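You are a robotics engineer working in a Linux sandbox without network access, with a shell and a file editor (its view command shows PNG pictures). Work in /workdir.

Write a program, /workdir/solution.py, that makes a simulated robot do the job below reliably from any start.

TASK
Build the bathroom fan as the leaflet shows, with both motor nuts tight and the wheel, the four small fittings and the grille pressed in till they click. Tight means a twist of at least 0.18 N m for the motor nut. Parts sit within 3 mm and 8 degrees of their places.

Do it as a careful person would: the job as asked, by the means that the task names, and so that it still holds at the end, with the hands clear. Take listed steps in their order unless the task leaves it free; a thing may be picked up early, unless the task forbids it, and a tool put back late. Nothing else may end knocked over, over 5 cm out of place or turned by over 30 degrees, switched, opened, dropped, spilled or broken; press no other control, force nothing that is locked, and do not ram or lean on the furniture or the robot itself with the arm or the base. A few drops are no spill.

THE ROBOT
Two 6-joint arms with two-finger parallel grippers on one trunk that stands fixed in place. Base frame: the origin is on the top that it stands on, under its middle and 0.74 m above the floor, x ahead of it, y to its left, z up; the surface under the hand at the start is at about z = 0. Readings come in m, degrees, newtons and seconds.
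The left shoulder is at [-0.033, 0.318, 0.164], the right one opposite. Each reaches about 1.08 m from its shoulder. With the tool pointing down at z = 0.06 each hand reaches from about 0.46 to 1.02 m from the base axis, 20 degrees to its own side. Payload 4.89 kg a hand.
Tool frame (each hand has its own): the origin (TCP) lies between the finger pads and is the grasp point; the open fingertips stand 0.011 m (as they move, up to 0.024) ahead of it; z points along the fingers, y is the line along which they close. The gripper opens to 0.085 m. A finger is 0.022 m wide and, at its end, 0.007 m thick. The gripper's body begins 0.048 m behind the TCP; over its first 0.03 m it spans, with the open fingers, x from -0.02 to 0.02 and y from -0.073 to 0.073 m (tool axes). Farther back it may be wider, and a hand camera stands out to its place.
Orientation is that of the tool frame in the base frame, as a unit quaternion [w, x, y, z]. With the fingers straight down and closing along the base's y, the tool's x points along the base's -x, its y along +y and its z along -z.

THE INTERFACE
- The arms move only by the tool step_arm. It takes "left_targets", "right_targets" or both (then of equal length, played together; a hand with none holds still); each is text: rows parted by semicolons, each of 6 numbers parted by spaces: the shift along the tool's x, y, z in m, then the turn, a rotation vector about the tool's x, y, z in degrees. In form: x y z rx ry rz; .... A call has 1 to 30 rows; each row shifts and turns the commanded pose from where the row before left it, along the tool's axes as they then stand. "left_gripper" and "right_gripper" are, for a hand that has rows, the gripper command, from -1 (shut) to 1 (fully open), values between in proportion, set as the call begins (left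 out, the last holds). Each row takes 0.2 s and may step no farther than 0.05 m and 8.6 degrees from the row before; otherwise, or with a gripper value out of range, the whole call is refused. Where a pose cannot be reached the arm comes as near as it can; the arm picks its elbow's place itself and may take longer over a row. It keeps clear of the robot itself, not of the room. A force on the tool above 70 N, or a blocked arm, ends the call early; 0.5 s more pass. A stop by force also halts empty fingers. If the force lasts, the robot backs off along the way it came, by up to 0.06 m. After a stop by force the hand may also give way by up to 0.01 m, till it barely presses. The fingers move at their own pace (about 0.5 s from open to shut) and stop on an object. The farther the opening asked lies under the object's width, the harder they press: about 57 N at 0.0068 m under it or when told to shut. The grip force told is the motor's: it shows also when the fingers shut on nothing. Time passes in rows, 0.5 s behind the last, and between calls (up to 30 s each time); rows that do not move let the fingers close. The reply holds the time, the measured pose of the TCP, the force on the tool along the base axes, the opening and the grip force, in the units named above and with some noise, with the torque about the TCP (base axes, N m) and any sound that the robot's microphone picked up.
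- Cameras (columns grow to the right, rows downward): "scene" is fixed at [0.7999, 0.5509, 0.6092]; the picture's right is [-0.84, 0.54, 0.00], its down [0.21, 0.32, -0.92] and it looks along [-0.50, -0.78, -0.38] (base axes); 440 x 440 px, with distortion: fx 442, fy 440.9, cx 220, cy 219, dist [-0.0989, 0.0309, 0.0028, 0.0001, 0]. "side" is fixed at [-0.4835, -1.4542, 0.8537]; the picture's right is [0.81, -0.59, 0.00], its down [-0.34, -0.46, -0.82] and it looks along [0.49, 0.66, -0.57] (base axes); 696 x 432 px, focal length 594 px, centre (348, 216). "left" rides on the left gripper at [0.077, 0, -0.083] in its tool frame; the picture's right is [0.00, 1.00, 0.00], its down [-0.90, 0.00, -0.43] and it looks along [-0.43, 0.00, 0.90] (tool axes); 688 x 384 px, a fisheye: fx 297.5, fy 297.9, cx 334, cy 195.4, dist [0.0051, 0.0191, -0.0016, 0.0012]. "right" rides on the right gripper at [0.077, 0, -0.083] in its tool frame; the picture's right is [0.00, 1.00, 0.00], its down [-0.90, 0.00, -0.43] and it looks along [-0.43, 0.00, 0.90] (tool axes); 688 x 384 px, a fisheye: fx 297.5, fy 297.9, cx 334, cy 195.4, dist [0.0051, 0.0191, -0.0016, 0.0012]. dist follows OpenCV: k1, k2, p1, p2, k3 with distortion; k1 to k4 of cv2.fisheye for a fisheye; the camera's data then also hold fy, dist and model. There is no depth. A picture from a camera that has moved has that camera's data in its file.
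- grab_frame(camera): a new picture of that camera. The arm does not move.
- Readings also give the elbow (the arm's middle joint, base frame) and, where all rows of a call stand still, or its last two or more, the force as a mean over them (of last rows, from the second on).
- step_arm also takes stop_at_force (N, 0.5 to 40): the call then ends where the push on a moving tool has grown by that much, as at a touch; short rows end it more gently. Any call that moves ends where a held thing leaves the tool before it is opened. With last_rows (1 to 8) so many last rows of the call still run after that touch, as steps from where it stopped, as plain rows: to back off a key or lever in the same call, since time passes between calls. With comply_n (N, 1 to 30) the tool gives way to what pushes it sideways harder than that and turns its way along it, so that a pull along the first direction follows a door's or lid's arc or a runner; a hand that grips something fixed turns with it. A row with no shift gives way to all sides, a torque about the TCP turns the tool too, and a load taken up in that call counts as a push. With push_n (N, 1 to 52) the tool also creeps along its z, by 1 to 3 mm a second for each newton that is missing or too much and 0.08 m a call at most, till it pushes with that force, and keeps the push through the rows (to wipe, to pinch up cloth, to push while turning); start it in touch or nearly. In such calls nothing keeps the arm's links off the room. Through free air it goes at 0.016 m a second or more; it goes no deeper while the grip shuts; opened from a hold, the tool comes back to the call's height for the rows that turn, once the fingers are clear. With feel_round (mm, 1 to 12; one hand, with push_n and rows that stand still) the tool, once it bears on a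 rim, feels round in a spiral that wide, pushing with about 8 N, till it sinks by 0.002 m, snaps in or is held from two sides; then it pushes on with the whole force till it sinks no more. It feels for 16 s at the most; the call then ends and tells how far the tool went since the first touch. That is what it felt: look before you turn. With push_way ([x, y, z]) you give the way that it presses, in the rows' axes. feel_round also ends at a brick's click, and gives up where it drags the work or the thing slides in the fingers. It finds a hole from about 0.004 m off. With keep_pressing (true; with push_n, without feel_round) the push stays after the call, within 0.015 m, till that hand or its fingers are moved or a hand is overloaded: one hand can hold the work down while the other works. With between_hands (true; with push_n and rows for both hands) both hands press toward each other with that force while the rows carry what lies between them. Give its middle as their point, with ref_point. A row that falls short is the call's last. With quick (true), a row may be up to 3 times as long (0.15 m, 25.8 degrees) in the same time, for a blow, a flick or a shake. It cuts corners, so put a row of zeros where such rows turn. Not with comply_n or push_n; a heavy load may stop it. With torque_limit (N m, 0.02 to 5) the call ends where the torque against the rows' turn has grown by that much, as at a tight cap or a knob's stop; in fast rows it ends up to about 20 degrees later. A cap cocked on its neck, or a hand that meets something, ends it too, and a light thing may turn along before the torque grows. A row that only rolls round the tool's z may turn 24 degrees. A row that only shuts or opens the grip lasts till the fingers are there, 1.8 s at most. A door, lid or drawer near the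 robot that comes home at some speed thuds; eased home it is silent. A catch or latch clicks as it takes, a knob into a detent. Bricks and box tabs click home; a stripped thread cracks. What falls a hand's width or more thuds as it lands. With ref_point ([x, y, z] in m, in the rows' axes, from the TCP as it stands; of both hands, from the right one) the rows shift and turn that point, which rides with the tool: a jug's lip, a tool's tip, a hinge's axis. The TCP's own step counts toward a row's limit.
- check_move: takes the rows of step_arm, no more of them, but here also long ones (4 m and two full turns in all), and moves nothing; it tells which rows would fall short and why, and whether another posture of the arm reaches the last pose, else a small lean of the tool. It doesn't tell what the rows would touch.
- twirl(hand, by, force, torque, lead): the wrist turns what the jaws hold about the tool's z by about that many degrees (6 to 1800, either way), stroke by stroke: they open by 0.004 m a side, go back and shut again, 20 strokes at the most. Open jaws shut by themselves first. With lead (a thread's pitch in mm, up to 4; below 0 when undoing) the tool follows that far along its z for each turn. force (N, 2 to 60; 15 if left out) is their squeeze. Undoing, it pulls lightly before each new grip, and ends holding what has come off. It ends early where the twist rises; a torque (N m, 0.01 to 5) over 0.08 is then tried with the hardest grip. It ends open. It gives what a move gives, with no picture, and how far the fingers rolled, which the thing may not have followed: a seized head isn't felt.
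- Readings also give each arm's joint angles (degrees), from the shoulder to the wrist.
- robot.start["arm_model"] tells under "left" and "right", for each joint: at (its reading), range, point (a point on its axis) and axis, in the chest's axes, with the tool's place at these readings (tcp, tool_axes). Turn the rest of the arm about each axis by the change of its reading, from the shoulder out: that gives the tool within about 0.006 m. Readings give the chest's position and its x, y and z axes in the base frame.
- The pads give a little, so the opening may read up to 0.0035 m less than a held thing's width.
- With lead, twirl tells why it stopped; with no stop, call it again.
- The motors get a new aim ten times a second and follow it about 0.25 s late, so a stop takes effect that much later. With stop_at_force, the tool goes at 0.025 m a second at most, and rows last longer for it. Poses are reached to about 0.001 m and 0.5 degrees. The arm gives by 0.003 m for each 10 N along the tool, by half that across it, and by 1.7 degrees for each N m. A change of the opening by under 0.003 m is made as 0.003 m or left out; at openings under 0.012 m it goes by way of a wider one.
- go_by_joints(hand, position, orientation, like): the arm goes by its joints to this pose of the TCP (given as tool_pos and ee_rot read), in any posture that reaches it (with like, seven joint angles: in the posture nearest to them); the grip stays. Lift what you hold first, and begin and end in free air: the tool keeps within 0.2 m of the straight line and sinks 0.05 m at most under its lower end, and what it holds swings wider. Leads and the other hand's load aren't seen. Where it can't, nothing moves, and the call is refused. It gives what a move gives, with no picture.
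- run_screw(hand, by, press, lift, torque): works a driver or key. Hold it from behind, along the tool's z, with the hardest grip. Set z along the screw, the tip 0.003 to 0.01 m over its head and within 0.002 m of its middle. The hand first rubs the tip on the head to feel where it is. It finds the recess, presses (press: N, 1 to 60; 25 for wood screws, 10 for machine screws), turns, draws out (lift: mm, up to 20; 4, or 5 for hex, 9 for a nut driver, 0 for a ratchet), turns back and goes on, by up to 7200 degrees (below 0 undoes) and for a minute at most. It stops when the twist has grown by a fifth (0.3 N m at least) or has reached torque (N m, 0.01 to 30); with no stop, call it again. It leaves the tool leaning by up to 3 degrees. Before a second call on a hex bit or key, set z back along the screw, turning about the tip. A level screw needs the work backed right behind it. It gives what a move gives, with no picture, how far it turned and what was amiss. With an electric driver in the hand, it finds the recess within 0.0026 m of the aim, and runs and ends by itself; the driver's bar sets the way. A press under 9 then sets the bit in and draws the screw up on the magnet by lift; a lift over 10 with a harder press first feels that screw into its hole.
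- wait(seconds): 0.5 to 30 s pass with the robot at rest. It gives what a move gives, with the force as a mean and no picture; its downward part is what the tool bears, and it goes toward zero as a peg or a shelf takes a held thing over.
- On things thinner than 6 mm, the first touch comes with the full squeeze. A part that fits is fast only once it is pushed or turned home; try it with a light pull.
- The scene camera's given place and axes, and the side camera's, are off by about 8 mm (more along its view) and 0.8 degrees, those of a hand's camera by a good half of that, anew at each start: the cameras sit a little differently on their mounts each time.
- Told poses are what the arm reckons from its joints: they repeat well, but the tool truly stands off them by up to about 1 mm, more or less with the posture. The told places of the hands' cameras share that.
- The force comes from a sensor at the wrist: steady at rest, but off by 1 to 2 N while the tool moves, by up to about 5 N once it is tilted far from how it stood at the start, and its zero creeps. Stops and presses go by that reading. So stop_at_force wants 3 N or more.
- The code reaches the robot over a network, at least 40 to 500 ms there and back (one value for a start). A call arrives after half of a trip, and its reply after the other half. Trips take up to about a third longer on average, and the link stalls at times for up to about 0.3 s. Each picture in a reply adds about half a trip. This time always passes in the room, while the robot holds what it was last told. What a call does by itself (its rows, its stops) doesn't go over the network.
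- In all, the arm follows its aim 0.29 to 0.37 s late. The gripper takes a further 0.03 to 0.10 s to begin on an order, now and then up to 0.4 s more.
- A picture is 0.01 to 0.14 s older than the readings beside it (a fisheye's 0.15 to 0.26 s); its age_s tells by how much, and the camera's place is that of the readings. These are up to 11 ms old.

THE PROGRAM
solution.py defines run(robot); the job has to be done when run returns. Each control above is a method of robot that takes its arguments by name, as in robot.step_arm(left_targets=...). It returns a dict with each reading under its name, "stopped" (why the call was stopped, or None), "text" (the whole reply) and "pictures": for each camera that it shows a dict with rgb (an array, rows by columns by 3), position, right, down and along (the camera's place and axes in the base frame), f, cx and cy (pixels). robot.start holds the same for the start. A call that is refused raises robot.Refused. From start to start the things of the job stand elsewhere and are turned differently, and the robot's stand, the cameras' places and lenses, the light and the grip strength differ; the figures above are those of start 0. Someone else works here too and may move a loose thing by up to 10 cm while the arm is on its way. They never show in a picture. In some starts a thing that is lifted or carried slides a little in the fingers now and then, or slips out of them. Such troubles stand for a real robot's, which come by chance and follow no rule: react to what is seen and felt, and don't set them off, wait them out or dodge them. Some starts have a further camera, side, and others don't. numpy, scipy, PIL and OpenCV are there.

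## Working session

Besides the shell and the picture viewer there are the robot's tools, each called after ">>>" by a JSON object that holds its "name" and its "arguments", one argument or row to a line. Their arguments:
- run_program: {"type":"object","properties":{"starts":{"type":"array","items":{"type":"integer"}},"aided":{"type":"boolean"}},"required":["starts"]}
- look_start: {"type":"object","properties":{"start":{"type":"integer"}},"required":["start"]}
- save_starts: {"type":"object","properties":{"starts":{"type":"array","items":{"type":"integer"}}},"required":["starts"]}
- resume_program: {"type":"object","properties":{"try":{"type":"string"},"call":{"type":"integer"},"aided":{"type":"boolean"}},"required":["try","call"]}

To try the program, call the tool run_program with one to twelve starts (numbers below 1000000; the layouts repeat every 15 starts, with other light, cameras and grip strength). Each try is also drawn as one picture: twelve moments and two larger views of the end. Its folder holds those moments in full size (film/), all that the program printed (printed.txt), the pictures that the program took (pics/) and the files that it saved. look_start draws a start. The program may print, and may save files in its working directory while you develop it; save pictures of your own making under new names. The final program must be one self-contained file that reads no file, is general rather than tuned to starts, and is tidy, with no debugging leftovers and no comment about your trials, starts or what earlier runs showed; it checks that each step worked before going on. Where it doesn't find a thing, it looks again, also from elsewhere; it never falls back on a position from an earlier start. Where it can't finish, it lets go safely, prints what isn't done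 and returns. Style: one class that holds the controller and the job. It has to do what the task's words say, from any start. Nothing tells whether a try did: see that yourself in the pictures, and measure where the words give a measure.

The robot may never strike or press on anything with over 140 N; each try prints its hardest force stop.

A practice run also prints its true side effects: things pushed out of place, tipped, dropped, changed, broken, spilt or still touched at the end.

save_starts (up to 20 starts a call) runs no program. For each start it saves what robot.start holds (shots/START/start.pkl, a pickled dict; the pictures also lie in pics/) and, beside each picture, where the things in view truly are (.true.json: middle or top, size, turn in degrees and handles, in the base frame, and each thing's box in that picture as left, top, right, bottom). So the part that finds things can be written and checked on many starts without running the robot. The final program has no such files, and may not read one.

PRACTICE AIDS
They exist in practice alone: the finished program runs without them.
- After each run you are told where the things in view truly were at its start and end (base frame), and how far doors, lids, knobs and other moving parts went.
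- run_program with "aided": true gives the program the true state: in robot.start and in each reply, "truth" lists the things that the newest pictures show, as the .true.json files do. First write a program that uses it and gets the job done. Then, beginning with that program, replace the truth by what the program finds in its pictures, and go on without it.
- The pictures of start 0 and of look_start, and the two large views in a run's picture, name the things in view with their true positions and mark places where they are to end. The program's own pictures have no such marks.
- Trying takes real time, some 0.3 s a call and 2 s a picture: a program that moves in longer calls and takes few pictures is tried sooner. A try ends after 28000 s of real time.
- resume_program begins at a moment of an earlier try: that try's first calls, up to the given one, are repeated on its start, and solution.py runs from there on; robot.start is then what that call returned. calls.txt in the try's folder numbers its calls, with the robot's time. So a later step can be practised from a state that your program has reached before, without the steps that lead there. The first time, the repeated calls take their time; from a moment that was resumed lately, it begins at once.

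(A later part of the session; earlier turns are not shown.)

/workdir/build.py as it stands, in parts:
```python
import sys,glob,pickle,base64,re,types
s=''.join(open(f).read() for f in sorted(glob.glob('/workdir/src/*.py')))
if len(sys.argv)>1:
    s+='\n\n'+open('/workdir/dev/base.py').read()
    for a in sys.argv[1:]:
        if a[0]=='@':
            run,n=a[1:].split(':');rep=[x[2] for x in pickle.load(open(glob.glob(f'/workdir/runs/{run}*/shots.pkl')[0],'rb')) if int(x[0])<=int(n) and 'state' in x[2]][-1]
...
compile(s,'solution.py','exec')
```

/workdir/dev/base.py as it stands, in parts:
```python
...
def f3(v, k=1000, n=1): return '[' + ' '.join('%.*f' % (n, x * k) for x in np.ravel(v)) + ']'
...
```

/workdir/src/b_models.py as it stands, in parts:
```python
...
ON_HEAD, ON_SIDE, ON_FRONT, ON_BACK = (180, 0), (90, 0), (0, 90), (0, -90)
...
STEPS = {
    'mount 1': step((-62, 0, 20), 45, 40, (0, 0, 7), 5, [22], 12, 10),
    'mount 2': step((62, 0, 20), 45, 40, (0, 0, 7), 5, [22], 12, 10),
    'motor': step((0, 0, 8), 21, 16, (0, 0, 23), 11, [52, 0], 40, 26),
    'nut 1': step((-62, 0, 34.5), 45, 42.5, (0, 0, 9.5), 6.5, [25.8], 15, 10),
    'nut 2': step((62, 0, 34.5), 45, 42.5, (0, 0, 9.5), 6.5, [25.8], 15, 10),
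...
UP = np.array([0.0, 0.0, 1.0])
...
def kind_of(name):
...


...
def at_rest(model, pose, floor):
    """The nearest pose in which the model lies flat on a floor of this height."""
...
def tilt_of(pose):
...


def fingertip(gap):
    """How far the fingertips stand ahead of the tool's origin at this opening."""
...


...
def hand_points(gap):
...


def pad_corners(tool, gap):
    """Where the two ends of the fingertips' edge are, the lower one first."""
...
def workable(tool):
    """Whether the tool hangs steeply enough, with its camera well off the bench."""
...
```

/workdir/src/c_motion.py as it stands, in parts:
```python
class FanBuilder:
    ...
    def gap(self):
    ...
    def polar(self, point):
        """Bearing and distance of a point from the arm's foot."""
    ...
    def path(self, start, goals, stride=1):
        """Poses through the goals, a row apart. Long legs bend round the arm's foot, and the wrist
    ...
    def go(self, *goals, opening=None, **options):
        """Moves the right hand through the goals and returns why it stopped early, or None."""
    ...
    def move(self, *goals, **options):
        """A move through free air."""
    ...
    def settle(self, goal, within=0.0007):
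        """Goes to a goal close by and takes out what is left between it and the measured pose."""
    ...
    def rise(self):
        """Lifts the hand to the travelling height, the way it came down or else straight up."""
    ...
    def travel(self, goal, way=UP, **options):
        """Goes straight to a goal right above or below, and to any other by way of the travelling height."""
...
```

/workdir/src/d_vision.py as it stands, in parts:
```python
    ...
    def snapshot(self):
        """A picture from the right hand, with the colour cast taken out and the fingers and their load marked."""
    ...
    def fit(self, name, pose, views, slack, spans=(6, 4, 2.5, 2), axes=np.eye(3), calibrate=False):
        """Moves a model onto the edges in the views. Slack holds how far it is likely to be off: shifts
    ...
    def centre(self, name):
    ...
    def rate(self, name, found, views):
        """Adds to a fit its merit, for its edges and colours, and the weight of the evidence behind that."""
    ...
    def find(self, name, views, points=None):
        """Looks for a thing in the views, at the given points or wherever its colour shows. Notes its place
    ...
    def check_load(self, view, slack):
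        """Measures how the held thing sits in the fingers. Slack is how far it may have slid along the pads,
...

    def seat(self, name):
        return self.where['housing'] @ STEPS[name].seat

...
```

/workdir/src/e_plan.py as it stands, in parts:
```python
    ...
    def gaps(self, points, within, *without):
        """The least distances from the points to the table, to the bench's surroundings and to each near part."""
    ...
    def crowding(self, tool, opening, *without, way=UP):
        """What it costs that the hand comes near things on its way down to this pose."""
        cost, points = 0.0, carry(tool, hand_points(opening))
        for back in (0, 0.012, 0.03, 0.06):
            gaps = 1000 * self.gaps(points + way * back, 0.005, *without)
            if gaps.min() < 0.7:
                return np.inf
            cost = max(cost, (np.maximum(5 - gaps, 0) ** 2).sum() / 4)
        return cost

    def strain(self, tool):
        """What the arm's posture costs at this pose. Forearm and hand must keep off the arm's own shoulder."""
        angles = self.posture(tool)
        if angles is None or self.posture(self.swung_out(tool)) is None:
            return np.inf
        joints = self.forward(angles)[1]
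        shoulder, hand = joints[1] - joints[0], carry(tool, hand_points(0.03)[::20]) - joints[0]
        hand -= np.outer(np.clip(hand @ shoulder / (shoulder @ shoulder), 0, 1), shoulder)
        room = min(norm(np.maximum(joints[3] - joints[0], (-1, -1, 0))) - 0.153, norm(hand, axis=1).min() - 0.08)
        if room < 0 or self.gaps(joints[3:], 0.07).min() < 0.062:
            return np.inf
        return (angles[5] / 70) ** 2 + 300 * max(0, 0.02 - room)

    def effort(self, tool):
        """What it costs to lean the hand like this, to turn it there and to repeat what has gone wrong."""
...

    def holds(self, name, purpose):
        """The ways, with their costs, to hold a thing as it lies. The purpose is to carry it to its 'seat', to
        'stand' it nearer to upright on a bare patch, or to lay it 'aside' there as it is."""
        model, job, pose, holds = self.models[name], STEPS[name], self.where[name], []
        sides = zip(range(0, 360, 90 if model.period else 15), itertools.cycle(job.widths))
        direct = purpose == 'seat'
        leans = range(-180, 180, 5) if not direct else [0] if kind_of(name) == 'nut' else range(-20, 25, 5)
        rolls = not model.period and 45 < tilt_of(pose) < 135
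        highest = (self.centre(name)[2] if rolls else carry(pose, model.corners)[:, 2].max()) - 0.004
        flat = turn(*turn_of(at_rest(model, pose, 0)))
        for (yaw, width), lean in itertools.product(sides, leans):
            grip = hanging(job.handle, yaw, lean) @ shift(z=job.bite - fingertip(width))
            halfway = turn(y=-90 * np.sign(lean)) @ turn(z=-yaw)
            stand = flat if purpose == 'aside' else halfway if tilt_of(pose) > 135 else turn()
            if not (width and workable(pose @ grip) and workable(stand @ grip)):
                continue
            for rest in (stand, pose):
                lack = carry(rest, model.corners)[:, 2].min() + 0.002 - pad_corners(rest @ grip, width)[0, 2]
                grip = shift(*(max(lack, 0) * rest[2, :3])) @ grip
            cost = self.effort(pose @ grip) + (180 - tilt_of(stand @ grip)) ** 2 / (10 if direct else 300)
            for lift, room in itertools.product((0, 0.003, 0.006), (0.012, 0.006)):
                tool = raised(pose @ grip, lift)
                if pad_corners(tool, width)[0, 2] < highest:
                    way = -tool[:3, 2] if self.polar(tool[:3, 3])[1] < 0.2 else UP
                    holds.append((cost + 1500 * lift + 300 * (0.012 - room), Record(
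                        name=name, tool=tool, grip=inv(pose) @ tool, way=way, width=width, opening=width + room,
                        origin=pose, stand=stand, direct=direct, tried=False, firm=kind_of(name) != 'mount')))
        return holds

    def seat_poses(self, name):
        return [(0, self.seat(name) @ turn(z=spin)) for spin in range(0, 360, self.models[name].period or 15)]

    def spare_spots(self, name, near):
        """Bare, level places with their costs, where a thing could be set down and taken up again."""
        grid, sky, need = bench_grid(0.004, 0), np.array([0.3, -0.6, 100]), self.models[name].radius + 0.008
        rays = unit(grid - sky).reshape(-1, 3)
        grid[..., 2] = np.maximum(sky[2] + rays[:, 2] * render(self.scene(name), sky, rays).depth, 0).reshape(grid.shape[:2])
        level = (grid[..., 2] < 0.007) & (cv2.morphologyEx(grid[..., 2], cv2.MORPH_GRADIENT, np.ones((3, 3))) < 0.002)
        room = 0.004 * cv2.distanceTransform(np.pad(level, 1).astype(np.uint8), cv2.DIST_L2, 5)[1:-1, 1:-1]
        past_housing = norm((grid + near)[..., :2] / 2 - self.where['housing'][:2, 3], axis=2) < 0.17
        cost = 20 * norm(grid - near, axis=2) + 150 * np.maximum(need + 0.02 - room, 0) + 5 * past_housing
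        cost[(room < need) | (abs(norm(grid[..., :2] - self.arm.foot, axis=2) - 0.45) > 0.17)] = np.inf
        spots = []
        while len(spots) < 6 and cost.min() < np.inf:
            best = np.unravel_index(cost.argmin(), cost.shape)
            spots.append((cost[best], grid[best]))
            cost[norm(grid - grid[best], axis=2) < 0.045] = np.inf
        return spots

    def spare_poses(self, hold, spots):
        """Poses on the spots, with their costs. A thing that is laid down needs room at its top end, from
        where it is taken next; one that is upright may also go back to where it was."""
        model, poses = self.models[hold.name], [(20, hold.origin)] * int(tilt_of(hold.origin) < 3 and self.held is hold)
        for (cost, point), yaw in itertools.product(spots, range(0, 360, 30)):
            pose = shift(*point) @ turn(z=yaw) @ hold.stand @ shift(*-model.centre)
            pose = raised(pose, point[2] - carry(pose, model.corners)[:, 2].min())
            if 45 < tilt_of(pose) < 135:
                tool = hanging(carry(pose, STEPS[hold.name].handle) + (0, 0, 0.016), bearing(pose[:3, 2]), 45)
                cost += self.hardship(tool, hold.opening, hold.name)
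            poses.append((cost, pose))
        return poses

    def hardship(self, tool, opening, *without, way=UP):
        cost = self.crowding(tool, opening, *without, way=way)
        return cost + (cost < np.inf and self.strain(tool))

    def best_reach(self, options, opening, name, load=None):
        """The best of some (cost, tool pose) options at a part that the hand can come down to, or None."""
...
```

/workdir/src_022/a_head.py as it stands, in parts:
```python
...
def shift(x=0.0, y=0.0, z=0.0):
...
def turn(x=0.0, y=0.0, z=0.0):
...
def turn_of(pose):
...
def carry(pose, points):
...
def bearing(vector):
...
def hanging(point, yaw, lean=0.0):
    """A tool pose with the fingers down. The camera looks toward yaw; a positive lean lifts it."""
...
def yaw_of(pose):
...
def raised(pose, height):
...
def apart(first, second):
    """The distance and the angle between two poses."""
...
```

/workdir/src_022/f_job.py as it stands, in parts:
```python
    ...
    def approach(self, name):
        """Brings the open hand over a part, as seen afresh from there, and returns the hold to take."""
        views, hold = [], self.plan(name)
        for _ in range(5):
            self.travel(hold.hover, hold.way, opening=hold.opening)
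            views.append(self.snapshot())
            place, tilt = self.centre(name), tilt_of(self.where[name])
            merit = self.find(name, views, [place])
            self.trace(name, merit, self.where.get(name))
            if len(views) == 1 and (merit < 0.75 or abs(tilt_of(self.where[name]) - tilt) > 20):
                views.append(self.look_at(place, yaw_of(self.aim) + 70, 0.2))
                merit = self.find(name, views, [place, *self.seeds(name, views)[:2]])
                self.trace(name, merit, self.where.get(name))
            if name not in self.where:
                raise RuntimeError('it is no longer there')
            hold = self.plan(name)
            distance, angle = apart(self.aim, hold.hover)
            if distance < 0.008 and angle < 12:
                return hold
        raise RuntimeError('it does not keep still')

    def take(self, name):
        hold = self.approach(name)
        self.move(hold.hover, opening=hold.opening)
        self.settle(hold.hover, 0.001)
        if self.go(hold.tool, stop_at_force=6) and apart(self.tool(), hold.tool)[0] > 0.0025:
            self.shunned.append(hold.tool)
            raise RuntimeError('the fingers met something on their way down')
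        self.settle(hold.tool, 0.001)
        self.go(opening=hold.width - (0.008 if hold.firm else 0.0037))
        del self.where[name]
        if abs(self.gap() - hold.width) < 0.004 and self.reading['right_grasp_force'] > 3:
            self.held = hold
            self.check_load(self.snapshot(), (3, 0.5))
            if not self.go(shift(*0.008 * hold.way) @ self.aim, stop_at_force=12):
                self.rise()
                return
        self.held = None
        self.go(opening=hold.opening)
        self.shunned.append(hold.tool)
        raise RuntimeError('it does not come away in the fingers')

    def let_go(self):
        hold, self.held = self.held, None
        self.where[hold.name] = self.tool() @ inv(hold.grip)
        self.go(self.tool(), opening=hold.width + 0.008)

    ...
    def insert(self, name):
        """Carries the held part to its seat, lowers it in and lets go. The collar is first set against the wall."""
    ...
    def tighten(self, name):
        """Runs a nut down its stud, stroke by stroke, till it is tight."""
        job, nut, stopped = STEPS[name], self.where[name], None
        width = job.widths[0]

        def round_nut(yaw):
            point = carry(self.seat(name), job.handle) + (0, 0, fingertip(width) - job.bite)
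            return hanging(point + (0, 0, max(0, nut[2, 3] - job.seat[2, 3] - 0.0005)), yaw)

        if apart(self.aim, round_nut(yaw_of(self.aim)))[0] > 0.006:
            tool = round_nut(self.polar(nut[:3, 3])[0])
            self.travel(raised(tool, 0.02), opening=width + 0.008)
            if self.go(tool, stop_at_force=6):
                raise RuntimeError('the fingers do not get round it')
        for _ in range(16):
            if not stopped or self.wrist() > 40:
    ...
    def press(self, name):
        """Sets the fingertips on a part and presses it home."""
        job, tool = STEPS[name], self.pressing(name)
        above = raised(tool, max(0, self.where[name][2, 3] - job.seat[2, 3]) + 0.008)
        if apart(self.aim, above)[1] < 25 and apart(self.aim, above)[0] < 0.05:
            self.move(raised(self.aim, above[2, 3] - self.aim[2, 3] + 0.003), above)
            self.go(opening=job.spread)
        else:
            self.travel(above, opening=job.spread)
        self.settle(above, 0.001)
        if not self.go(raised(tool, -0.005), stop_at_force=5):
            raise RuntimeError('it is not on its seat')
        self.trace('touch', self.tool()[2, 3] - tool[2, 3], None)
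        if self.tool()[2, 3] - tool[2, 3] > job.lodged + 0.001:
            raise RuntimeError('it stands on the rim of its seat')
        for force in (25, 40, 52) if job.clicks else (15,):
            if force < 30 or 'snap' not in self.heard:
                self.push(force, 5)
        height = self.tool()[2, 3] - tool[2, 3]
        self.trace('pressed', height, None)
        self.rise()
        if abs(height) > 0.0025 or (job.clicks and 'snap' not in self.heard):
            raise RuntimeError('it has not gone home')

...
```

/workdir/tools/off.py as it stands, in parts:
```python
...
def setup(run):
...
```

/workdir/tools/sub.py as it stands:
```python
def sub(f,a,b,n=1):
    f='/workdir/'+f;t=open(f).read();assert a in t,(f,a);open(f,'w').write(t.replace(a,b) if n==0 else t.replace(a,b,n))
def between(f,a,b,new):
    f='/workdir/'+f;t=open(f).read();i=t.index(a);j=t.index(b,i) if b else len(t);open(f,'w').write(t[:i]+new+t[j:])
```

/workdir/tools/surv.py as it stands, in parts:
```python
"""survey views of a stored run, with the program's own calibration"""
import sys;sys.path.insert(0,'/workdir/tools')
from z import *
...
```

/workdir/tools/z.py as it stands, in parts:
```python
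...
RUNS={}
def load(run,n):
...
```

```bash
cd /workdir && cat > /tmp/e2.py <<'EOF'
import sys; sys.path.insert(0,'/workdir/tools')
from sub import *
B,C,D,E,F=['src/'+n for n in ('b_models.py','c_motion.py','d_vision.py','e_plan.py','f_job.py')]
sub(E,"cost = max(cost, (np.maximum(5 - gaps, 0) ** 2).sum() / 4)","cost = max(cost, (np.maximum(5 - gaps, 0) ** 2).sum() / 4 + 12 * max(0, 2.2 - gaps[1:].min()))")
sub(E,'''        """What the arm's posture costs at this pose. Forearm and hand must keep off the arm's own shoulder."""''',
'''        """What the arm's posture costs at this pose. Forearm and hand must keep off the shoulder and the trunk."""''')
sub(E,"return (angles[5] / 70) ** 2 + 300 * max(0, 0.02 - room)","return (angles[5] / 70) ** 2 + 300 * max(0, 0.02 - room, 0.13 - norm(joints[3:, :2], axis=1).min())")
between(E,"    def holds(self","    def seat_poses",'''    def grips(self, name, purpose):
        """Yields the ways to hold a thing as it lies: the tool's pose on it, its width there and how it is to stand
        next. The purpose is to carry it to its 'seat', to 'stand' it nearer to upright, or to lay it 'aside' as it is."""
        model, job, pose = self.models[name], STEPS[name], self.where[name]
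        sides = [(shift(*job.handle) @ turn(z=yaw), width)
                 for yaw, width in zip(range(0, 360, 90 if model.period else 15), itertools.cycle(job.widths)) if width]
        if purpose == 'aside' and model.radius < 0.03:
            sides += [(shift(*model.centre) @ turn(x=angle), model.size[2]) for angle in (-90, 90)]
        leans = range(-180, 180, 5) if purpose != 'seat' else [0] if kind_of(name) == 'nut' else range(-20, 25, 5)
        flat = turn(*turn_of(at_rest(model, pose, 0)))
        for (side, width), lean in itertools.product(sides, leans):
            grip = side @ turn(y=180 + lean) @ shift(z=job.bite - fingertip(width))
            halfway = turn(y=-90 * np.sign(lean)) @ turn(z=-bearing(side[:3, 0]))
            stand = flat if purpose == 'aside' else halfway if tilt_of(pose) > 135 else turn()
            if workable(pose @ grip) and workable(stand @ grip):
                for rest in (stand, pose):
                    lack = carry(rest, model.corners)[:, 2].min() + 0.002 - pad_corners(rest @ grip, width)[0, 2]
                    grip = shift(*(max(lack, 0) * rest[2, :3])) @ grip
                yield grip, width, stand

    def holds(self, name, purpose):
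        """The grips with their costs, each also taken a little higher up and with the fingers less widely open."""
        model, pose, direct, holds = self.models[name], self.where[name], purpose == 'seat', []
        rolls = not model.period and 45 < tilt_of(pose) < 135
        highest = (self.centre(name)[2] if rolls else carry(pose, model.corners)[:, 2].max()) - 0.004
        for grip, width, stand in self.grips(name, purpose):
            cost = self.effort(pose @ grip) + (180 - tilt_of(stand @ grip)) ** 2 / (10 if direct else 300)
            for lift, room in itertools.product((0, 0.003, 0.006), (0.012, 0.006)):
                tool = raised(pose @ grip, lift)
                spare = highest - pad_corners(tool, width)[0, 2]
                if spare > 0:
                    holds.append((cost + 1500 * lift + 300 * (0.012 - room), Record(
                        name=name, tool=tool, grip=inv(pose) @ tool, width=width, opening=width + room, spare=spare,
                        way=-tool[:3, 2] if self.polar(tool[:3, 3])[1] < 0.2 else UP,
                        origin=pose, stand=stand, direct=direct, tried=False, firm=kind_of(name) != 'mount')))
        return holds

''')
between(E,"        past_housing =","    def hardship",'''        past_housing = norm((grid + near)[..., :2] / 2 - self.where['housing'][:2, 3], axis=2) < 0.17
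        distance = norm(grid - near, axis=2)
        handy = (abs(norm(grid[..., :2] - self.arm.foot, axis=2) - 0.45) < 0.17) & (abs(grid[..., 0] - 0.275) < 0.195)
        cost = 12 * distance + 100 * np.maximum(need + 0.04 - room, 0) + 5 * past_housing
        cost[(room < need) | (distance < 0.04) | (norm(grid, axis=2) < 0.22) | ~handy] = np.inf
        spots = []
        while len(spots) < 7 and cost.min() < np.inf:
            best = np.unravel_index(cost.argmin(), cost.shape)
            spots.append((cost[best], grid[best]))
            cost[norm(grid - grid[best], axis=2) < 0.06] = np.inf
        return spots

    def spare_poses(self, hold, spots):
        """Poses on the spots, with what it costs to take the thing from there again: at a slant unless it is upright,
        and from its top end if it lies on its side. One that was upright may also go back to where it was."""
        model, tilt = self.models[hold.name], tilt_of(hold.stand)
        lying = 45 < tilt < 135
        options = [(30, hold.origin)] * int(tilt_of(hold.origin) < 3 and self.held is hold)
        for cost, point in spots:
            poses = [shift(*point) @ turn(z=yaw) @ hold.stand @ shift(*-model.centre) for yaw in range(0, 360, 30)]
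            poses = [raised(pose, point[2] - carry(pose, model.corners)[:, 2].min()) for pose in poses]
            tools = [hanging(carry(pose, STEPS[hold.name].handle) + 0.016 * UP, bearing(pose[:3, 2 * lying]), 48 * (tilt > 45))
                     for pose in poses]
            costs = [cost + min(self.hardship(tool, hold.opening, hold.name), 60) for tool in tools]
            options += zip(costs if lying else itertools.repeat(min(costs)), poses)
        return options

''')
sub(D,'''    def seat(self, name):''','''    def other_way_up(self, view, hold):
        """Whether a thing that stands between the fingers shows more as it would if it were turned over."""
        model, pose, axes = self.models[hold.name], view.tool @ inv(hold.grip), turn(z=yaw_of(view.tool))[:3, :3]
        if len(model.rests) < 3 or abs(pose[2, 2]) < 0.9:
            return False
        fits = (self.fit(hold.name, guess, [view], (3, 0.6, 0.5, 0.5, 0.5, 0.5), (12, 8, 5, 3, 2), axes)
                for guess in (pose, pose @ shift(*model.centre) @ turn(*ON_HEAD) @ shift(*-model.centre)))
        kept, flipped = (self.rate(hold.name, found, [view]) for found in fits)
        return flipped.share > 0.6 and flipped.weight > kept.weight + 5

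    def seat(self, name):''')
sub(F,"(merit < 0.75 or abs(tilt_of(self.where[name]) - tilt) > 20)","(merit < 0.75 or max(tilt, tilt_of(self.where[name])) > 20)")
between(F,"    def take(self","    def let_go",'''    def come_down(self, hold):
        """Lowers the open fingers round a part. Where they touch something just short of it, it is held higher up."""
        self.move(hold.hover, opening=hold.opening)
        self.settle(hold.hover, 0.001)
        if self.go(hold.tool, stop_at_force=6) and apart(self.tool(), hold.tool)[0] > 0.002:
            short = apart(self.tool(), hold.tool)[0] + 0.0015
            if short > min(hold.spare, 0.0075):
                raise RuntimeError('the fingers met something on their way down')
            hold.tool = shift(*short * hold.way) @ hold.tool
            hold.grip = inv(hold.origin) @ hold.tool
        self.settle(hold.tool, 0.001)

    def take(self, name):
        """Grips a part and lifts it."""
        hold = self.approach(name)
        self.shunned.append(hold.tool)
        self.come_down(hold)
        self.go(opening=hold.width - (0.008 if hold.firm else 0.0037))
        view = self.snapshot()
        del self.where[name]
        gripped = abs(self.gap() - hold.width) < 0.004 and self.reading['right_grasp_force'] > 3
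        if gripped and not self.other_way_up(view, hold):
            self.held = hold
            self.check_load(view, (3, 0.5))
            if not self.go(shift(*0.008 * hold.way) @ self.aim, stop_at_force=12):
                self.shunned.pop()
                self.rise()
                return
        self.held = None
        self.go(opening=hold.opening)
        raise RuntimeError('it does not sit in the fingers as it should')

''')
sub(F,'''            point = carry(self.seat(name), job.handle) + (0, 0, fingertip(width) - job.bite)
            return hanging(point + (0, 0, max(0, nut[2, 3] - job.seat[2, 3] - 0.0005)), yaw)

        if apart(self.aim, round_nut(yaw_of(self.aim)))[0] > 0.006:
            tool = round_nut(self.polar(nut[:3, 3])[0])
            self.travel(raised(tool, 0.02), opening=width + 0.008)
            if self.go(tool, stop_at_force=6):
                raise RuntimeError('the fingers do not get round it')
''','''            height = model.centre[2] + fingertip(width) + max(0, nut[2, 3] - job.seat[2, 3] - 0.0005)
            return hanging(self.seat(name)[:3, 3] + height * UP, yaw)

        tool = round_nut(yaw_of(self.aim))
        if apart(self.aim, tool)[0] > 0.01:
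            tool = round_nut(self.polar(nut[:3, 3])[0])
            self.travel(raised(tool, 0.02), opening=width + 0.008)
        if self.go(tool, stop_at_force=6):
            raise RuntimeError('the fingers do not get round it')
''')
sub(F,"job, nut, stopped = STEPS[name], self.where[name], None","job, model, nut, stopped = STEPS[name], self.models[name], self.where[name], None")
sub(F,'''        for force in (25, 40, 52) if job.clicks else (15,):
            if force < 30 or 'snap' not in self.heard:''','''        for force in (20, 30, 38, 45, 52) if job.clicks else (15,):
            if force < 30 or 'snap' not in self.heard:''')
EOF
python3 /tmp/e2.py && python3 build.py j; export OMP_NUM_THREADS=1; (timeout 550 python3 tools/mock.py 8 3 > /tmp/m8.out 2>&1 &) ; timeout 550 python3 tools/mock.py 10 5 > /tmp/m10.out 2>&1; sleep 5; tail -n 20 /tmp/m8.out /tmp/m10.out
```

```text
==> /tmp/m8.out <==

==> /tmp/m10.out <==
MOCK slip mount [ 0.313 -0.396  0.122]
mount 1: it has left the fingers
The fan is built.
```

```bash
cd /workdir && python3 - <<'EOF'
import sys; sys.path.insert(0,'/workdir/tools')
from sub import *
sub('src/f_job.py','''            hold.grip = inv(hold.origin) @ hold.tool
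''','''            hold.grip = inv(hold.origin) @ hold.tool
            self.go(hold.tool)
''')
EOF
python3 build.py j; sleep 45; tail /tmp/m8.out; cat tools/lg.sh; tools/lg.sh mock8 | grep -n "=====\|TROUBLE" | head -40
```

```text
receptacle: there is no room to take it
receptacle: there is no room to take it
receptacle: there is no room to take it
receptacle: there is no room to take it
receptacle: there is no room to take it
receptacle: there is no room to take it
receptacle: there is no room to take it
receptacle: there is no room to take it
receptacle: there is no room to take it
Not done: receptacle, sensor, capacitor, collar, grille
#!/bin/bash
# usage: lg.sh run [from] [to] [width]
d=/workdir/runs/$1; [ -d $d ] || d=$(ls -d /workdir/runs/$1* | head -1)
grep -v " pic \| check " $d/log.txt | sed "s/z\[[-0. 1]* -1.00\]//; s/'right_gripper'/G/; s/'//g; s/stopped in row \([0-9]*\) (right hand)/STOP\1/; s/head pan, tilt: [^]]*]//; s/; the commanded pose is now the measured one//" | sed -n "${2:-1},${3:-\$}p" | cut -c1-${4:-200}
27:===== mount 1 cpu 25
53:===== mount 2 cpu 29
78:===== motor cpu 42
103:===== nut 1 cpu 46
113:   >> nut 1 TROUBLE it has left the fingers 0 
133:   >> nut 1 TROUBLE it has left the fingers 0 
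239:===== nut 2 cpu 87
317:===== wheel cpu 99
344:===== gland cpu 102
371:===== receptacle cpu 105
386:   >> receptacle TROUBLE it has left the fingers 0 
392:   >> receptacle TROUBLE there is no room to take it 0 
398:   >> receptacle TROUBLE there is no room to take it 0 
423:   >> receptacle TROUBLE there is no room to take it 0 
429:   >> receptacle TROUBLE there is no room to take it 0 
435:   >> receptacle TROUBLE there is no room to take it 0 
460:   >> receptacle TROUBLE there is no room to take it 0 
466:   >> receptacle TROUBLE there is no room to take it 0 
472:   >> receptacle TROUBLE there is no room to take it 0 
497:   >> receptacle TROUBLE there is no room to take it 0 
```

```bash
cd /workdir && tools/lg.sh mock8 371 400 220; cat /tmp/m8.out | head; cat tools/mock.py
```

```text
===== receptacle cpu 105
411 t263 R x26 {G: -0.153} [255.1 -807.5 82.0] yaw -175.4 z[0.76 0.06 -0.64] F [0.0 0.0 0.0] Tz 0.00 g 36.0/0 
   >> receptacle 1.077 [272.0 -806.0 16.0] tilt 90 yaw -85.1 | err [0.0 0.0 -0.0] tilt 90 yaw -85
414 t264 R x2  [255.1 -807.5 145.7] yaw -175.4 z[0.76 0.06 -0.64] F [0.0 0.0 0.0] Tz 0.00 g 36.0/0 
415 t265 R x12 {G: 1.0} [274.6 -797.1 147.3] yaw -105.4 z[-0.05 -0.17 -0.98] F [0.0 0.0 0.0] Tz 0.00 g 85.0/0 
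   >> receptacle 1.072 [272.0 -806.0 16.0] tilt 90 yaw -85.1 | err [0.0 0.0 -0.0] tilt 90 yaw -85
419 t266 R x14 {G: -0.153} [255.0 -807.4 82.0] yaw -175.1 z[0.76 0.06 -0.64] F [0.0 0.0 0.0] Tz 0.00 g 36.0/0 
   >> receptacle 1.073 [272.0 -806.0 16.0] tilt 90 yaw -85.2 | err [0.0 0.0 -0.0] tilt 90 yaw -85
423 t267 R x1 {G: -0.153} [255.0 -807.4 82.0] yaw -175.2 z[0.76 0.06 -0.64] F [0.0 0.0 0.0] Tz 0.00 g 36.0/0 
424 t268 R x2 {stop_at_force: 6} [255.0 -807.4 32.0] yaw -175.2 z[0.76 0.06 -0.64] F [0.0 0.0 0.0] Tz 0.00 g 36.0/0 
425 t269 R x1 {G: -0.624} [255.0 -807.4 32.0] yaw -175.2 z[0.76 0.06 -0.64] F [0.0 0.0 0.0] Tz 0.00 g 24.0/50 
   >> load 0.9669 [272.0 -806.0 16.0] tilt 90 yaw -85.2 slid [0.0 0.0 0.0] | err [0.0 -0.0 0.0] tilt 90 yaw -85
427 t270 R x1 {stop_at_force: 12} [255.0 -807.4 40.0] yaw -175.2 z[0.76 0.06 -0.64] F [0.0 0.0 0.0] Tz 0.00 g 24.0/50 
428 t271 R x3  [255.0 -807.4 148.0] yaw -175.2 z[0.76 0.06 -0.64] F [0.0 0.0 0.0] Tz 0.00 g 24.0/50 
430 t272 R x21  [193.3 -834.6 163.1] yaw -132.6 z[0.06 0.06 -1.00] F [0.0 0.0 0.0] Tz 0.00 g 16.0/0 a held thing left the tool
   >> receptacle TROUBLE it has left the fingers 0 
431 t273 R x1 {stop_at_force: 15} [193.3 -834.6 163.1] yaw -132.6 z[0.06 0.06 -1.00] F [0.0 0.0 0.0] Tz 0.00 g 16.0/0 
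433 t274 R x12 {G: 1.0} [171.6 -815.0 147.3] yaw -42.2 z[0.13 -0.12 -0.98] F [0.0 0.0 0.0] Tz 0.00 g 85.0/0 
436 t275 R x12 {G: 1.0} [208.9 -809.8 147.3] yaw -122.2 z[-0.09 -0.15 -0.98] F [0.0 0.0 0.0] Tz 0.00 g 85.0/0 
   >> receptacle sought 1.067 [190.9 -823.9 10.0] tilt 90 yaw -42.3 | err [-0.0 0.0 0.0] tilt 90 yaw -42
   >> receptacle seated 0.1086 [392.4 -695.1 56.7] tilt 0 yaw 93.1 | err [201.5 128.8 46.7] tilt 90 yaw -42
   >> receptacle TROUBLE there is no room to take it 0 
438 t276 R x1 {stop_at_force: 15} [208.9 -809.8 147.3] yaw -122.2 z[-0.09 -0.15 -0.98] F [0.0 0.0 0.0] Tz 0.00 g 85.0/0 
440 t277 R x12 {G: 1.0} [169.1 -804.3 147.3] yaw -42.0 z[0.13 -0.12 -0.98] F [0.0 0.0 0.0] Tz 0.00 g 85.0/0 
443 t278 R x12 {G: 1.0} [206.4 -799.0 147.3] yaw -122.0 z[-0.09 -0.15 -0.98] F [0.0 0.0 0.0] Tz 0.00 g 85.0/0 
   >> receptacle sought 1.067 [190.9 -823.9 10.0] tilt 90 yaw -42.2 | err [0.0 -0.0 0.0] tilt 90 yaw -42
   >> receptacle seated 0.1258 [392.4 -695.1 56.7] tilt 0 yaw 93.1 | err [201.5 128.8 46.7] tilt 90 yaw -42
   >> receptacle TROUBLE there is no room to take it 0 
445 t279 R x1 {stop_at_force: 15} [206.4 -799.0 147.3] yaw -122.0 z[-0.09 -0.15 -0.98] F [0.0 0.0 0.0] Tz 0.00 g 85.0/0 
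447 t280 R x6 {G: 1.0} [300.0 -1016.5 208.6] yaw -90.0 z[-0.00 0.26 -0.97] F [0.0 0.0 0.0] Tz 0.00 g 85.0/0 
MOCK slip nut [ 0.221 -0.218  0.122]
nut 1: it has left the fingers
MOCK slip nut [ 0.224 -0.096  0.057]
nut 1: it has left the fingers
MOCK slip receptacle [ 0.201 -0.826  0.129]
receptacle: it has left the fingers
receptacle: there is no room to take it
receptacle: there is no room to take it
receptacle: there is no room to take it
receptacle: there is no room to take it
"""crude offline robot: python3 tools/mock.py LAYOUT [seed for troubles]; runs solution.py (dev build) in /tmp/mockN"""
import sys,os,json,glob,pickle,numpy as np
exec(compile(open('/workdir/solution.py').read(),'/workdir/solution.py','exec'),globals())
K={'fan housing':'housing','motor mount':'mount','fan motor':'motor','duct collar':'collar','motor nut':'nut','motor capacitor':'capacitor','blower wheel':'wheel','fan grille':'grille','fan receptacle':'receptacle','cable gland':'gland','humidity sensor':'sensor','fan parts board':'board','fan grille board':'board'}
import time as _t;time=Record(sleep=lambda s:0,process_time=_t.process_time)
class Mock:
    class Refused(Exception): pass
    def __init__(s,n,seed):
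        s.start=pickle.load(open(f'/workdir/shots/{n}/start.pkl','rb'));s.b=FanBuilder(s);s.T=s.b.tool();s.g=.085;s.f=0;s.held=None;s.t=0;s.things=[];s.rng=np.random.default_rng(seed);s.trouble=seed>0
        s.pic=s.start['pictures']['right'];C=shift(*s.pic['position']);C[:3,:3]=np.transpose([s.pic[a] for a in('right','down','along')]);s.cam=inv(s.T)@C
        for f in glob.glob(f'/workdir/shots/{n}/pics/*.true.json'):
            d=json.load(open(f));d=d['things'] if isinstance(d,dict) else d
            for t in d:
                if t['name'] in K and not any(o.name==t['name'] and norm(np.subtract(o.c,t['centre']))<.008 for o in s.things):
                    m=MODELS[K[t['name']]];yaw=0 if (t.get('tilt',0)>45 and not m.period) else t['yaw']
                    s.things.append(Record(name=t['name'],c=t['centre'],kind=K[t['name']],m=m,seat=None,P=shift(*t['centre'])@turn(z=yaw)@turn(x=t.get('tilt',0))@shift(*-m.centre)))
        if sum(t.kind=='board' for t in s.things)<2: s.things.append(Record(name='fan grille board',kind='board',m=MODELS['board'],seat=None,P=shift(.35,-.3)@turn(z=-90)))
        s.H=[t for t in s.things if t.kind=='housing'][0]
    def reply(s,stopped=None,heard=None):
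        q=Rotation.from_matrix(s.T[:3,:3]).as_quat();a=s.b.posture(s.T);s.a=np.insert(a,2,0) if a is not None else s.a;s.t+=1
        d=dict(time_s=s.t,right_tool_pos=s.T[:3,3].tolist(),right_ee_rot=[q[3],*q[:3]],right_finger_gap=s.g,right_grasp_force=s.f,right_ft_force=[0,0,0],right_ft_torque=[0,0,getattr(s,'tz',0)],stopped=stopped,text=stopped or '',heard=heard)
        d['right_joint angles']=s.a.tolist();return {**{k:v for k,v in s.start.items() if k.startswith('left')},**d}
    def check_move(s,**k): return {'text':''}
    def seat_of(s,t,P,within):
        for n,j in STEPS.items():
            if kind_of(n)==t.kind and norm((s.H.P@j.seat)[:2,3]-P[:2,3])<within and P[2,2]>.98: return j
    def floor(s,t,P):
        c=carry(P,t.m.centre);r=render([(o.m,o.P) for o in s.things if o is not t],c,np.array([[0,0,-1.]]));return max(0,c[2]-r.depth[0])
    def blocked(s,T,way):
        if s.held:
            t=s.held;P=T@t.rel
            if way[2]>.5: return False
            if t.kind=='collar' and way[2]>-.5: return (inv(s.H.P)@P)[0,3]<.1215
            j=s.seat_of(t,P,.0015)
            if j: return way[2]<-.5 and P[2,3]<j.seat[2,3]+.001*j.clicks+.0065*(t.kind=='nut')
            j=s.seat_of(t,P,.01)
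            return P[2,3]<j.seat[2,3]+j.travel if j else way[2]<-.5 and carry(P,t.m.corners)[:,2].min()<s.floor(t,P)
        p=carry(T,hand_points(s.g));p=p[p[:,2]<p[:,2].min()+.004]
        return p[:,2].min()<0 or any(distances(t.m,carry(inv(t.P),p)).min()<0 for t in s.things if norm(t.P[:3,3]-T[:3,3])<.25)
    def drop(s):
        t,s.held,s.f=s.held,None,0;j=s.seat_of(t,t.P,.0015)
        if j: t.P[2,3]=min(t.P[2,3],j.seat[2,3]+.0065) if t.kind=='nut' else j.seat[2,3]+.001*j.clicks;t.seat=j
        else: t.P=at_rest(t.m,t.P,s.floor(t,t.P))
    def twirl(s,**k):
        if s.held: z=s.held.P[2,3];t=s.held;s.drop();s.T=raised(s.T,t.P[2,3]-z)
        s.g=.034;return s.reply('the twist at the wrist rose to the torque asked for')
    def wait(s,**k): return s.reply()
    def step_arm(s,right_targets=None,right_gripper=None,stop_at_force=None,push_n=None,feel_round=None,torque_limit=None,**k):
        if right_targets is None: return s.reply()
        R=[list(map(float,r.split())) for r in right_targets.split(';')];assert len(R)<=30
        if right_gripper is not None:
            g=(right_gripper+1)/2*.085
            if s.held and g>s.g: s.drop()
            if not s.held and g<s.g:
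                tip=carry(s.T,[0,0,fingertip(s.g)-.003])
                for t in s.things:
                    line=tip+np.outer(np.arange(-s.g/2,s.g/2,.0002),s.T[:3,1]);line=np.vstack([line+d*s.T[:3,0] for d in (-.006,0,.006)]);ins=np.flatnonzero((distances(t.m,carry(inv(t.P),line)).min(0)<0).reshape(3,-1).any(0))
                    if t.kind not in('housing','board') and len(ins) and np.ptp(ins)*.0002>g:
                        g=np.ptp(ins)*.0002;s.held=t;s.f=50;t.P=shift(*(s.T[:3,1]*(s.g/2-(ins[0]+ins[-1])*.0001)))@t.P;t.rel=inv(s.T)@t.P;s.cmd=(right_gripper+1)/2*.085
            if not(s.held and g<s.g and s.held is not None and 'ins' not in dir()): s.g=g
        if push_n:
            if s.held and feel_round:
                j=s.seat_of(s.held,s.held.P,.004)
                if j: s.T=shift(*((s.H.P@j.seat)[:3,3]-s.held.P[:3,3]+[0,0,.001*j.clicks+.0065*(s.held.kind=='nut')]))@s.T;s.held.P=s.T@s.held.rel
            elif not s.held and push_n>30:
                for t in s.things:
                    if t.seat and t.seat.clicks and norm(t.P[:2,3]-s.T[:2,3])<.01 and t.P[2,3]>t.seat.seat[2,3]+1e-4: t.P[2,3]-=.001;s.T=raised(s.T,-.001);return s.reply(None,'snap')
            return s.reply()
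        s.tz=0
        if s.held and s.held.kind=='nut' and not any(R[0][:5]) and R[0][5]>0:
            j=s.seat_of(s.held,s.held.P,.003);room=(s.held.P[2,3]-j.seat[2,3])*360000;a=sum(r[5] for r in R);b=min(a,max(room,0)) if torque_limit else a
            s.T=raised(s.T@turn(z=b),-b/360000);s.held.P=s.T@s.held.rel;s.tz=max(0,b-room)*.012;return s.reply('torque' if b<a else None)
        for r in R:
            assert norm(r[:3])<=.05 and norm(r[3:])<=(8.6 if any(r[:5]) else 24),r
            n=int(norm(r[:3])/.0005)+1 if stop_at_force else 1;T0=s.T
            for i in range(1,n+1):
                T=T0@shift(*np.multiply(r[:3],i/n))@turn(*np.multiply(r[3:],i/n))
                if stop_at_force and s.blocked(T,unit(T[:3,3]-T0[:3,3])): return s.reply('the force on the tool changed by as much as was asked')
                s.T=T
                if s.held: s.held.P=T@s.held.rel
            if s.trouble and s.held and s.rng.random()<.008:
                t=s.held;print('MOCK slip',t.kind,t.P[:3,3].round(3));t.P=shift(*s.rng.normal(0,.01,2))@t.P@shift(*t.m.centre)@t.m.rests[s.rng.integers(len(t.m.rests))]@shift(*-t.m.centre);s.drop();s.g=s.cmd;return s.reply('a held thing left the tool')
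        return s.reply()
    def grab_frame(s,camera):
        C=s.T@s.cam;p=dict(s.pic,position=C[:3,3].tolist(),right=C[:3,0].tolist(),down=C[:3,1].tolist(),along=C[:3,2].tolist())
        v=Record(pose=C@shift(.002,-.003,.002)@turn(.3,-.4,.2),centre=np.array([p['cx'],p['cy']]),focal=np.array([p['f'],p['fy']]),lens=np.r_[p['dist'][::-1],1])
        r=render([(t.m,t.P) for t in s.things],v.pose[:3,3],sight(v,np.mgrid[0:384,0:688][::-1].reshape(2,-1).T))
        p['rgb']=np.clip(cv2.GaussianBlur((r.colour*r.light[:,None]).reshape(384,688,3),(0,0),.8)+s.rng.normal(0,2,(384,688,3)),0,255).astype(np.uint8)
        return {'pictures':{'right':p},'text':'','stopped':None,'truth':[dict(name=t.name,centre=carry(t.P,t.m.centre).round(4).tolist(),yaw=round(bearing(t.P[:3,0])),tilt=round(tilt_of(t.P))) for t in s.things]}
n=int(sys.argv[1]);os.makedirs(f'/workdir/runs/mock{n}',exist_ok=True);os.chdir(f'/workdir/runs/mock{n}')
run(Mock(n,int(sys.argv[2]) if len(sys.argv)>2 else 0))
```

```bash
cd /workdir && cat > /tmp/p1.py <<'EOF'
import sys;sys.path.insert(0,'/workdir/tools')
from z import *
r,b=RUNS.setdefault('mock8',setup('mock8'))
n=[x[0] for x in r.shots if int(x[0])>440][0]
b,v,rep=load('mock8',n)
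t=[t for t in rep['truth'] if 'recep' in t['name']][0];print(t)
class R: 
    def check_move(s,**k): return {'text':''}
b.robot=R();b.fitted=rep['state']['fitted']
b.find('receptacle',[v],[np.array(t['centre'])]);print(b.where['receptacle'].round(3))
for k in b.where: print(k,f3(b.where[k][:3,3]),bearing(b.where[k][:3,0]).round())
print(f3(carry(inv(b.where['board 1']),t['centre'])),f3(carry(inv(b.where['board 2']),t['centre'])))
for p in ('stand','aside'):
    H=b.holds('receptacle',p);c=[b.crowding(h.tool,h.opening,way=h.way) for _,h in H];print(p,len(H),sum(np.isfinite(c)))
    print(b.spare_spots('receptacle',b.centre('receptacle')))
    for (k,h),cc in sorted(zip(H,c),key=lambda x:x[0][0])[:8]: print('%.1f'%k,cc,f3(h.tool[:3,3]),f3(h.tool[:3,1],1,2),f3(h.tool[:3,2],1,2),h.width,h.opening,b.gaps(carry(h.tool,hand_points(h.opening)),.005).min())
EOF
python3 /tmp/p1.py
```

```text
{'name': 'fan receptacle', 'centre': [0.1909, -0.8239, 0.01], 'yaw': -42, 'tilt': 90}
[[ 0.74   0.    -0.673  0.201]
 [-0.673  0.    -0.74  -0.813]
 [ 0.     1.     0.     0.01 ]
 [ 0.     0.     0.     1.   ]]
foot [59.9 -419.9 0.0] 0.0
housing [319.3 -638.5 0.0] 93.0
board 1 [349.9 -299.9 0.0] 90.0
board 2 [350.1 -889.8 0.0] 90.0
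grille [383.1 -299.8 6.0] 90.0
collar [419.1 -972.0 6.0] -66.0
sensor [278.2 -983.8 16.0] -158.0
capacitor [325.1 -982.1 6.0] -180.0
receptacle [201.1 -812.9 10.0] -42.0
[-523.9 159.3 10.0] [65.9 159.2 10.0]
stand 36 0
[(np.float64(0.7653631644620567), array([ 0.128, -0.824,  0.   ])), (np.float64(1.0506091864321834), array([ 0.128, -0.764,  0.   ])), (np.float64(1.0509909059621088), array([ 0.128, -0.884,  0.   ])), (np.float64(1.0788715044721708), array([ 0.28 , -0.836,  0.006])), (np.float64(1.534062533910037), array([ 0.148, -0.704,  0.   ])), (np.float64(1.6310067428783785), array([ 0.128, -0.944,  0.   ])), (np.float64(1.6808099430609693), array([ 0.316, -0.884,  0.006]))]
14.6 inf [179.5 -836.6 26.0] [0.74 -0.67 -0.00] [0.52 0.57 -0.64] 0.024 0.036000000000000004 -0.002914591426697616
15.1 inf [178.9 -837.3 24.9] [0.74 -0.67 -0.00] [0.55 0.61 -0.57] 0.024 0.036000000000000004 -0.002920978555020659
16.0 inf [178.3 -837.9 23.6] [0.74 -0.67 -0.00] [0.58 0.64 -0.50] 0.024 0.036000000000000004 -0.0029777209151549133
16.0 inf [180.9 -835.1 27.6] [-0.74 0.67 0.00] [0.43 0.48 -0.77] 0.024 0.036000000000000004 -0.002896281508300208
16.4 inf [179.5 -836.6 26.0] [0.74 -0.67 -0.00] [0.52 0.57 -0.64] 0.024 0.03 -0.002919614904260265
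16.5 inf [181.7 -834.2 28.1] [-0.74 0.67 0.00] [0.39 0.42 -0.82] 0.024 0.036000000000000004 -0.0029923979685560764
16.9 inf [178.9 -837.3 24.9] [0.74 -0.67 -0.00] [0.55 0.61 -0.57] 0.024 0.03 -0.002881457229707507
17.4 inf [182.5 -833.3 28.4] [-0.74 0.67 0.00] [0.34 0.37 -0.87] 0.024 0.036000000000000004 -0.0026983625310847414
aside 504 0
[(np.float64(0.7653631644620567), array([ 0.128, -0.824,  0.   ])), (np.float64(1.0506091864321834), array([ 0.128, -0.764,  0.   ])), (np.float64(1.0509909059621088), array([ 0.128, -0.884,  0.   ])), (np.float64(1.0788715044721708), array([ 0.28 , -0.836,  0.006])), (np.float64(1.534062533910037), array([ 0.148, -0.704,  0.   ])), (np.float64(1.6310067428783785), array([ 0.128, -0.944,  0.   ])), (np.float64(1.6808099430609693), array([ 0.316, -0.884,  0.006]))]
0.7 inf [188.3 -826.9 27.2] [0.74 -0.67 -0.00] [-0.00 0.00 -1.00] 0.024 0.036000000000000004 -0.0026186397882000667
0.8 inf [191.0 -824.0 26.7] [0.67 0.74 0.00] [0.00 -0.00 -1.00] 0.03005 0.042050000000000004 -0.0029720372044756416
0.9 inf [187.3 -828.0 27.1] [0.74 -0.67 -0.00] [0.06 0.06 -1.00] 0.024 0.036000000000000004 -0.002593760320170946
0.9 inf [189.3 -825.8 27.1] [0.74 -0.67 -0.00] [-0.06 -0.06 -1.00] 0.024 0.036000000000000004 -0.002978259687545004
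1.0 inf [192.1 -825.0 26.7] [0.67 0.74 0.00] [-0.06 0.06 -1.00] 0.03005 0.042050000000000004 -0.002802087099423922
1.0 inf [189.9 -823.0 26.7] [0.67 0.74 0.00] [0.06 -0.06 -1.00] 0.03005 0.042050000000000004 -0.002999425325028837
1.4 inf [186.3 -829.1 27.7] [0.74 -0.67 -0.00] [0.12 0.13 -0.98] 0.024 0.036000000000000004 -0.002320763832646261
1.5 inf [193.1 -825.9 27.3] [0.67 0.74 0.00] [-0.13 0.12 -0.98] 0.03005 0.042050000000000004 -0.002708171739839513
```

```bash
cd /workdir && python3 - <<'EOF'
import sys; sys.path.insert(0,'/workdir/tools')
from sub import *
sub('src/e_plan.py',"itertools.product((0, 0.003, 0.006), (0.012, 0.006))","itertools.product(np.arange(0, 0.01 if direct else 0.02, 0.003), (0.012, 0.006))")
EOF
python3 build.py j; export OMP_NUM_THREADS=1; (timeout 550 python3 tools/mock.py 11 7 > /tmp/m8.out 2>&1 &) ; timeout 550 python3 tools/mock.py 4 0 > /tmp/m10.out 2>&1; sleep 40; tail -n 20 /tmp/m8.out /tmp/m10.out
```

```text
==> /tmp/m8.out <==

==> /tmp/m10.out <==
The fan is built.
```

```bash
cd /workdir && sleep 30; tail -n 20 /tmp/m8.out; tools/lg.sh mock11 | grep "=====\|TROUBLE"; tools/lg.sh mock4 | grep "=====\|TROUBLE"
```

```text
===== mount 1 cpu 26
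   >> mount 1 TROUBLE it has left the fingers 0 
   >> mount 1 TROUBLE it does not sit in the fingers as it should 0 
   >> mount 1 TROUBLE it has left the fingers 0 
   >> mount 1 TROUBLE it does not find its way in 0 
   >> mount 1 TROUBLE it has left the fingers 0 
   >> mount 1 TROUBLE it does not sit in the fingers as it should 0 
===== mount 2 cpu 129
===== motor cpu 131
===== nut 1 cpu 134
   >> nut 1 TROUBLE it has left the fingers 0 
===== nut 2 cpu 148
===== wheel cpu 160
===== gland cpu 163
===== receptacle cpu 166
   >> receptacle TROUBLE it has left the fingers 0 
===== sensor cpu 183
===== capacitor cpu 187
===== mount 1 cpu 26
===== mount 2 cpu 30
===== motor cpu 39
===== nut 1 cpu 43
===== nut 2 cpu 62
===== wheel cpu 74
===== gland cpu 77
===== receptacle cpu 80
===== sensor cpu 89
===== capacitor cpu 92
===== collar cpu 100
===== grille cpu 103
```

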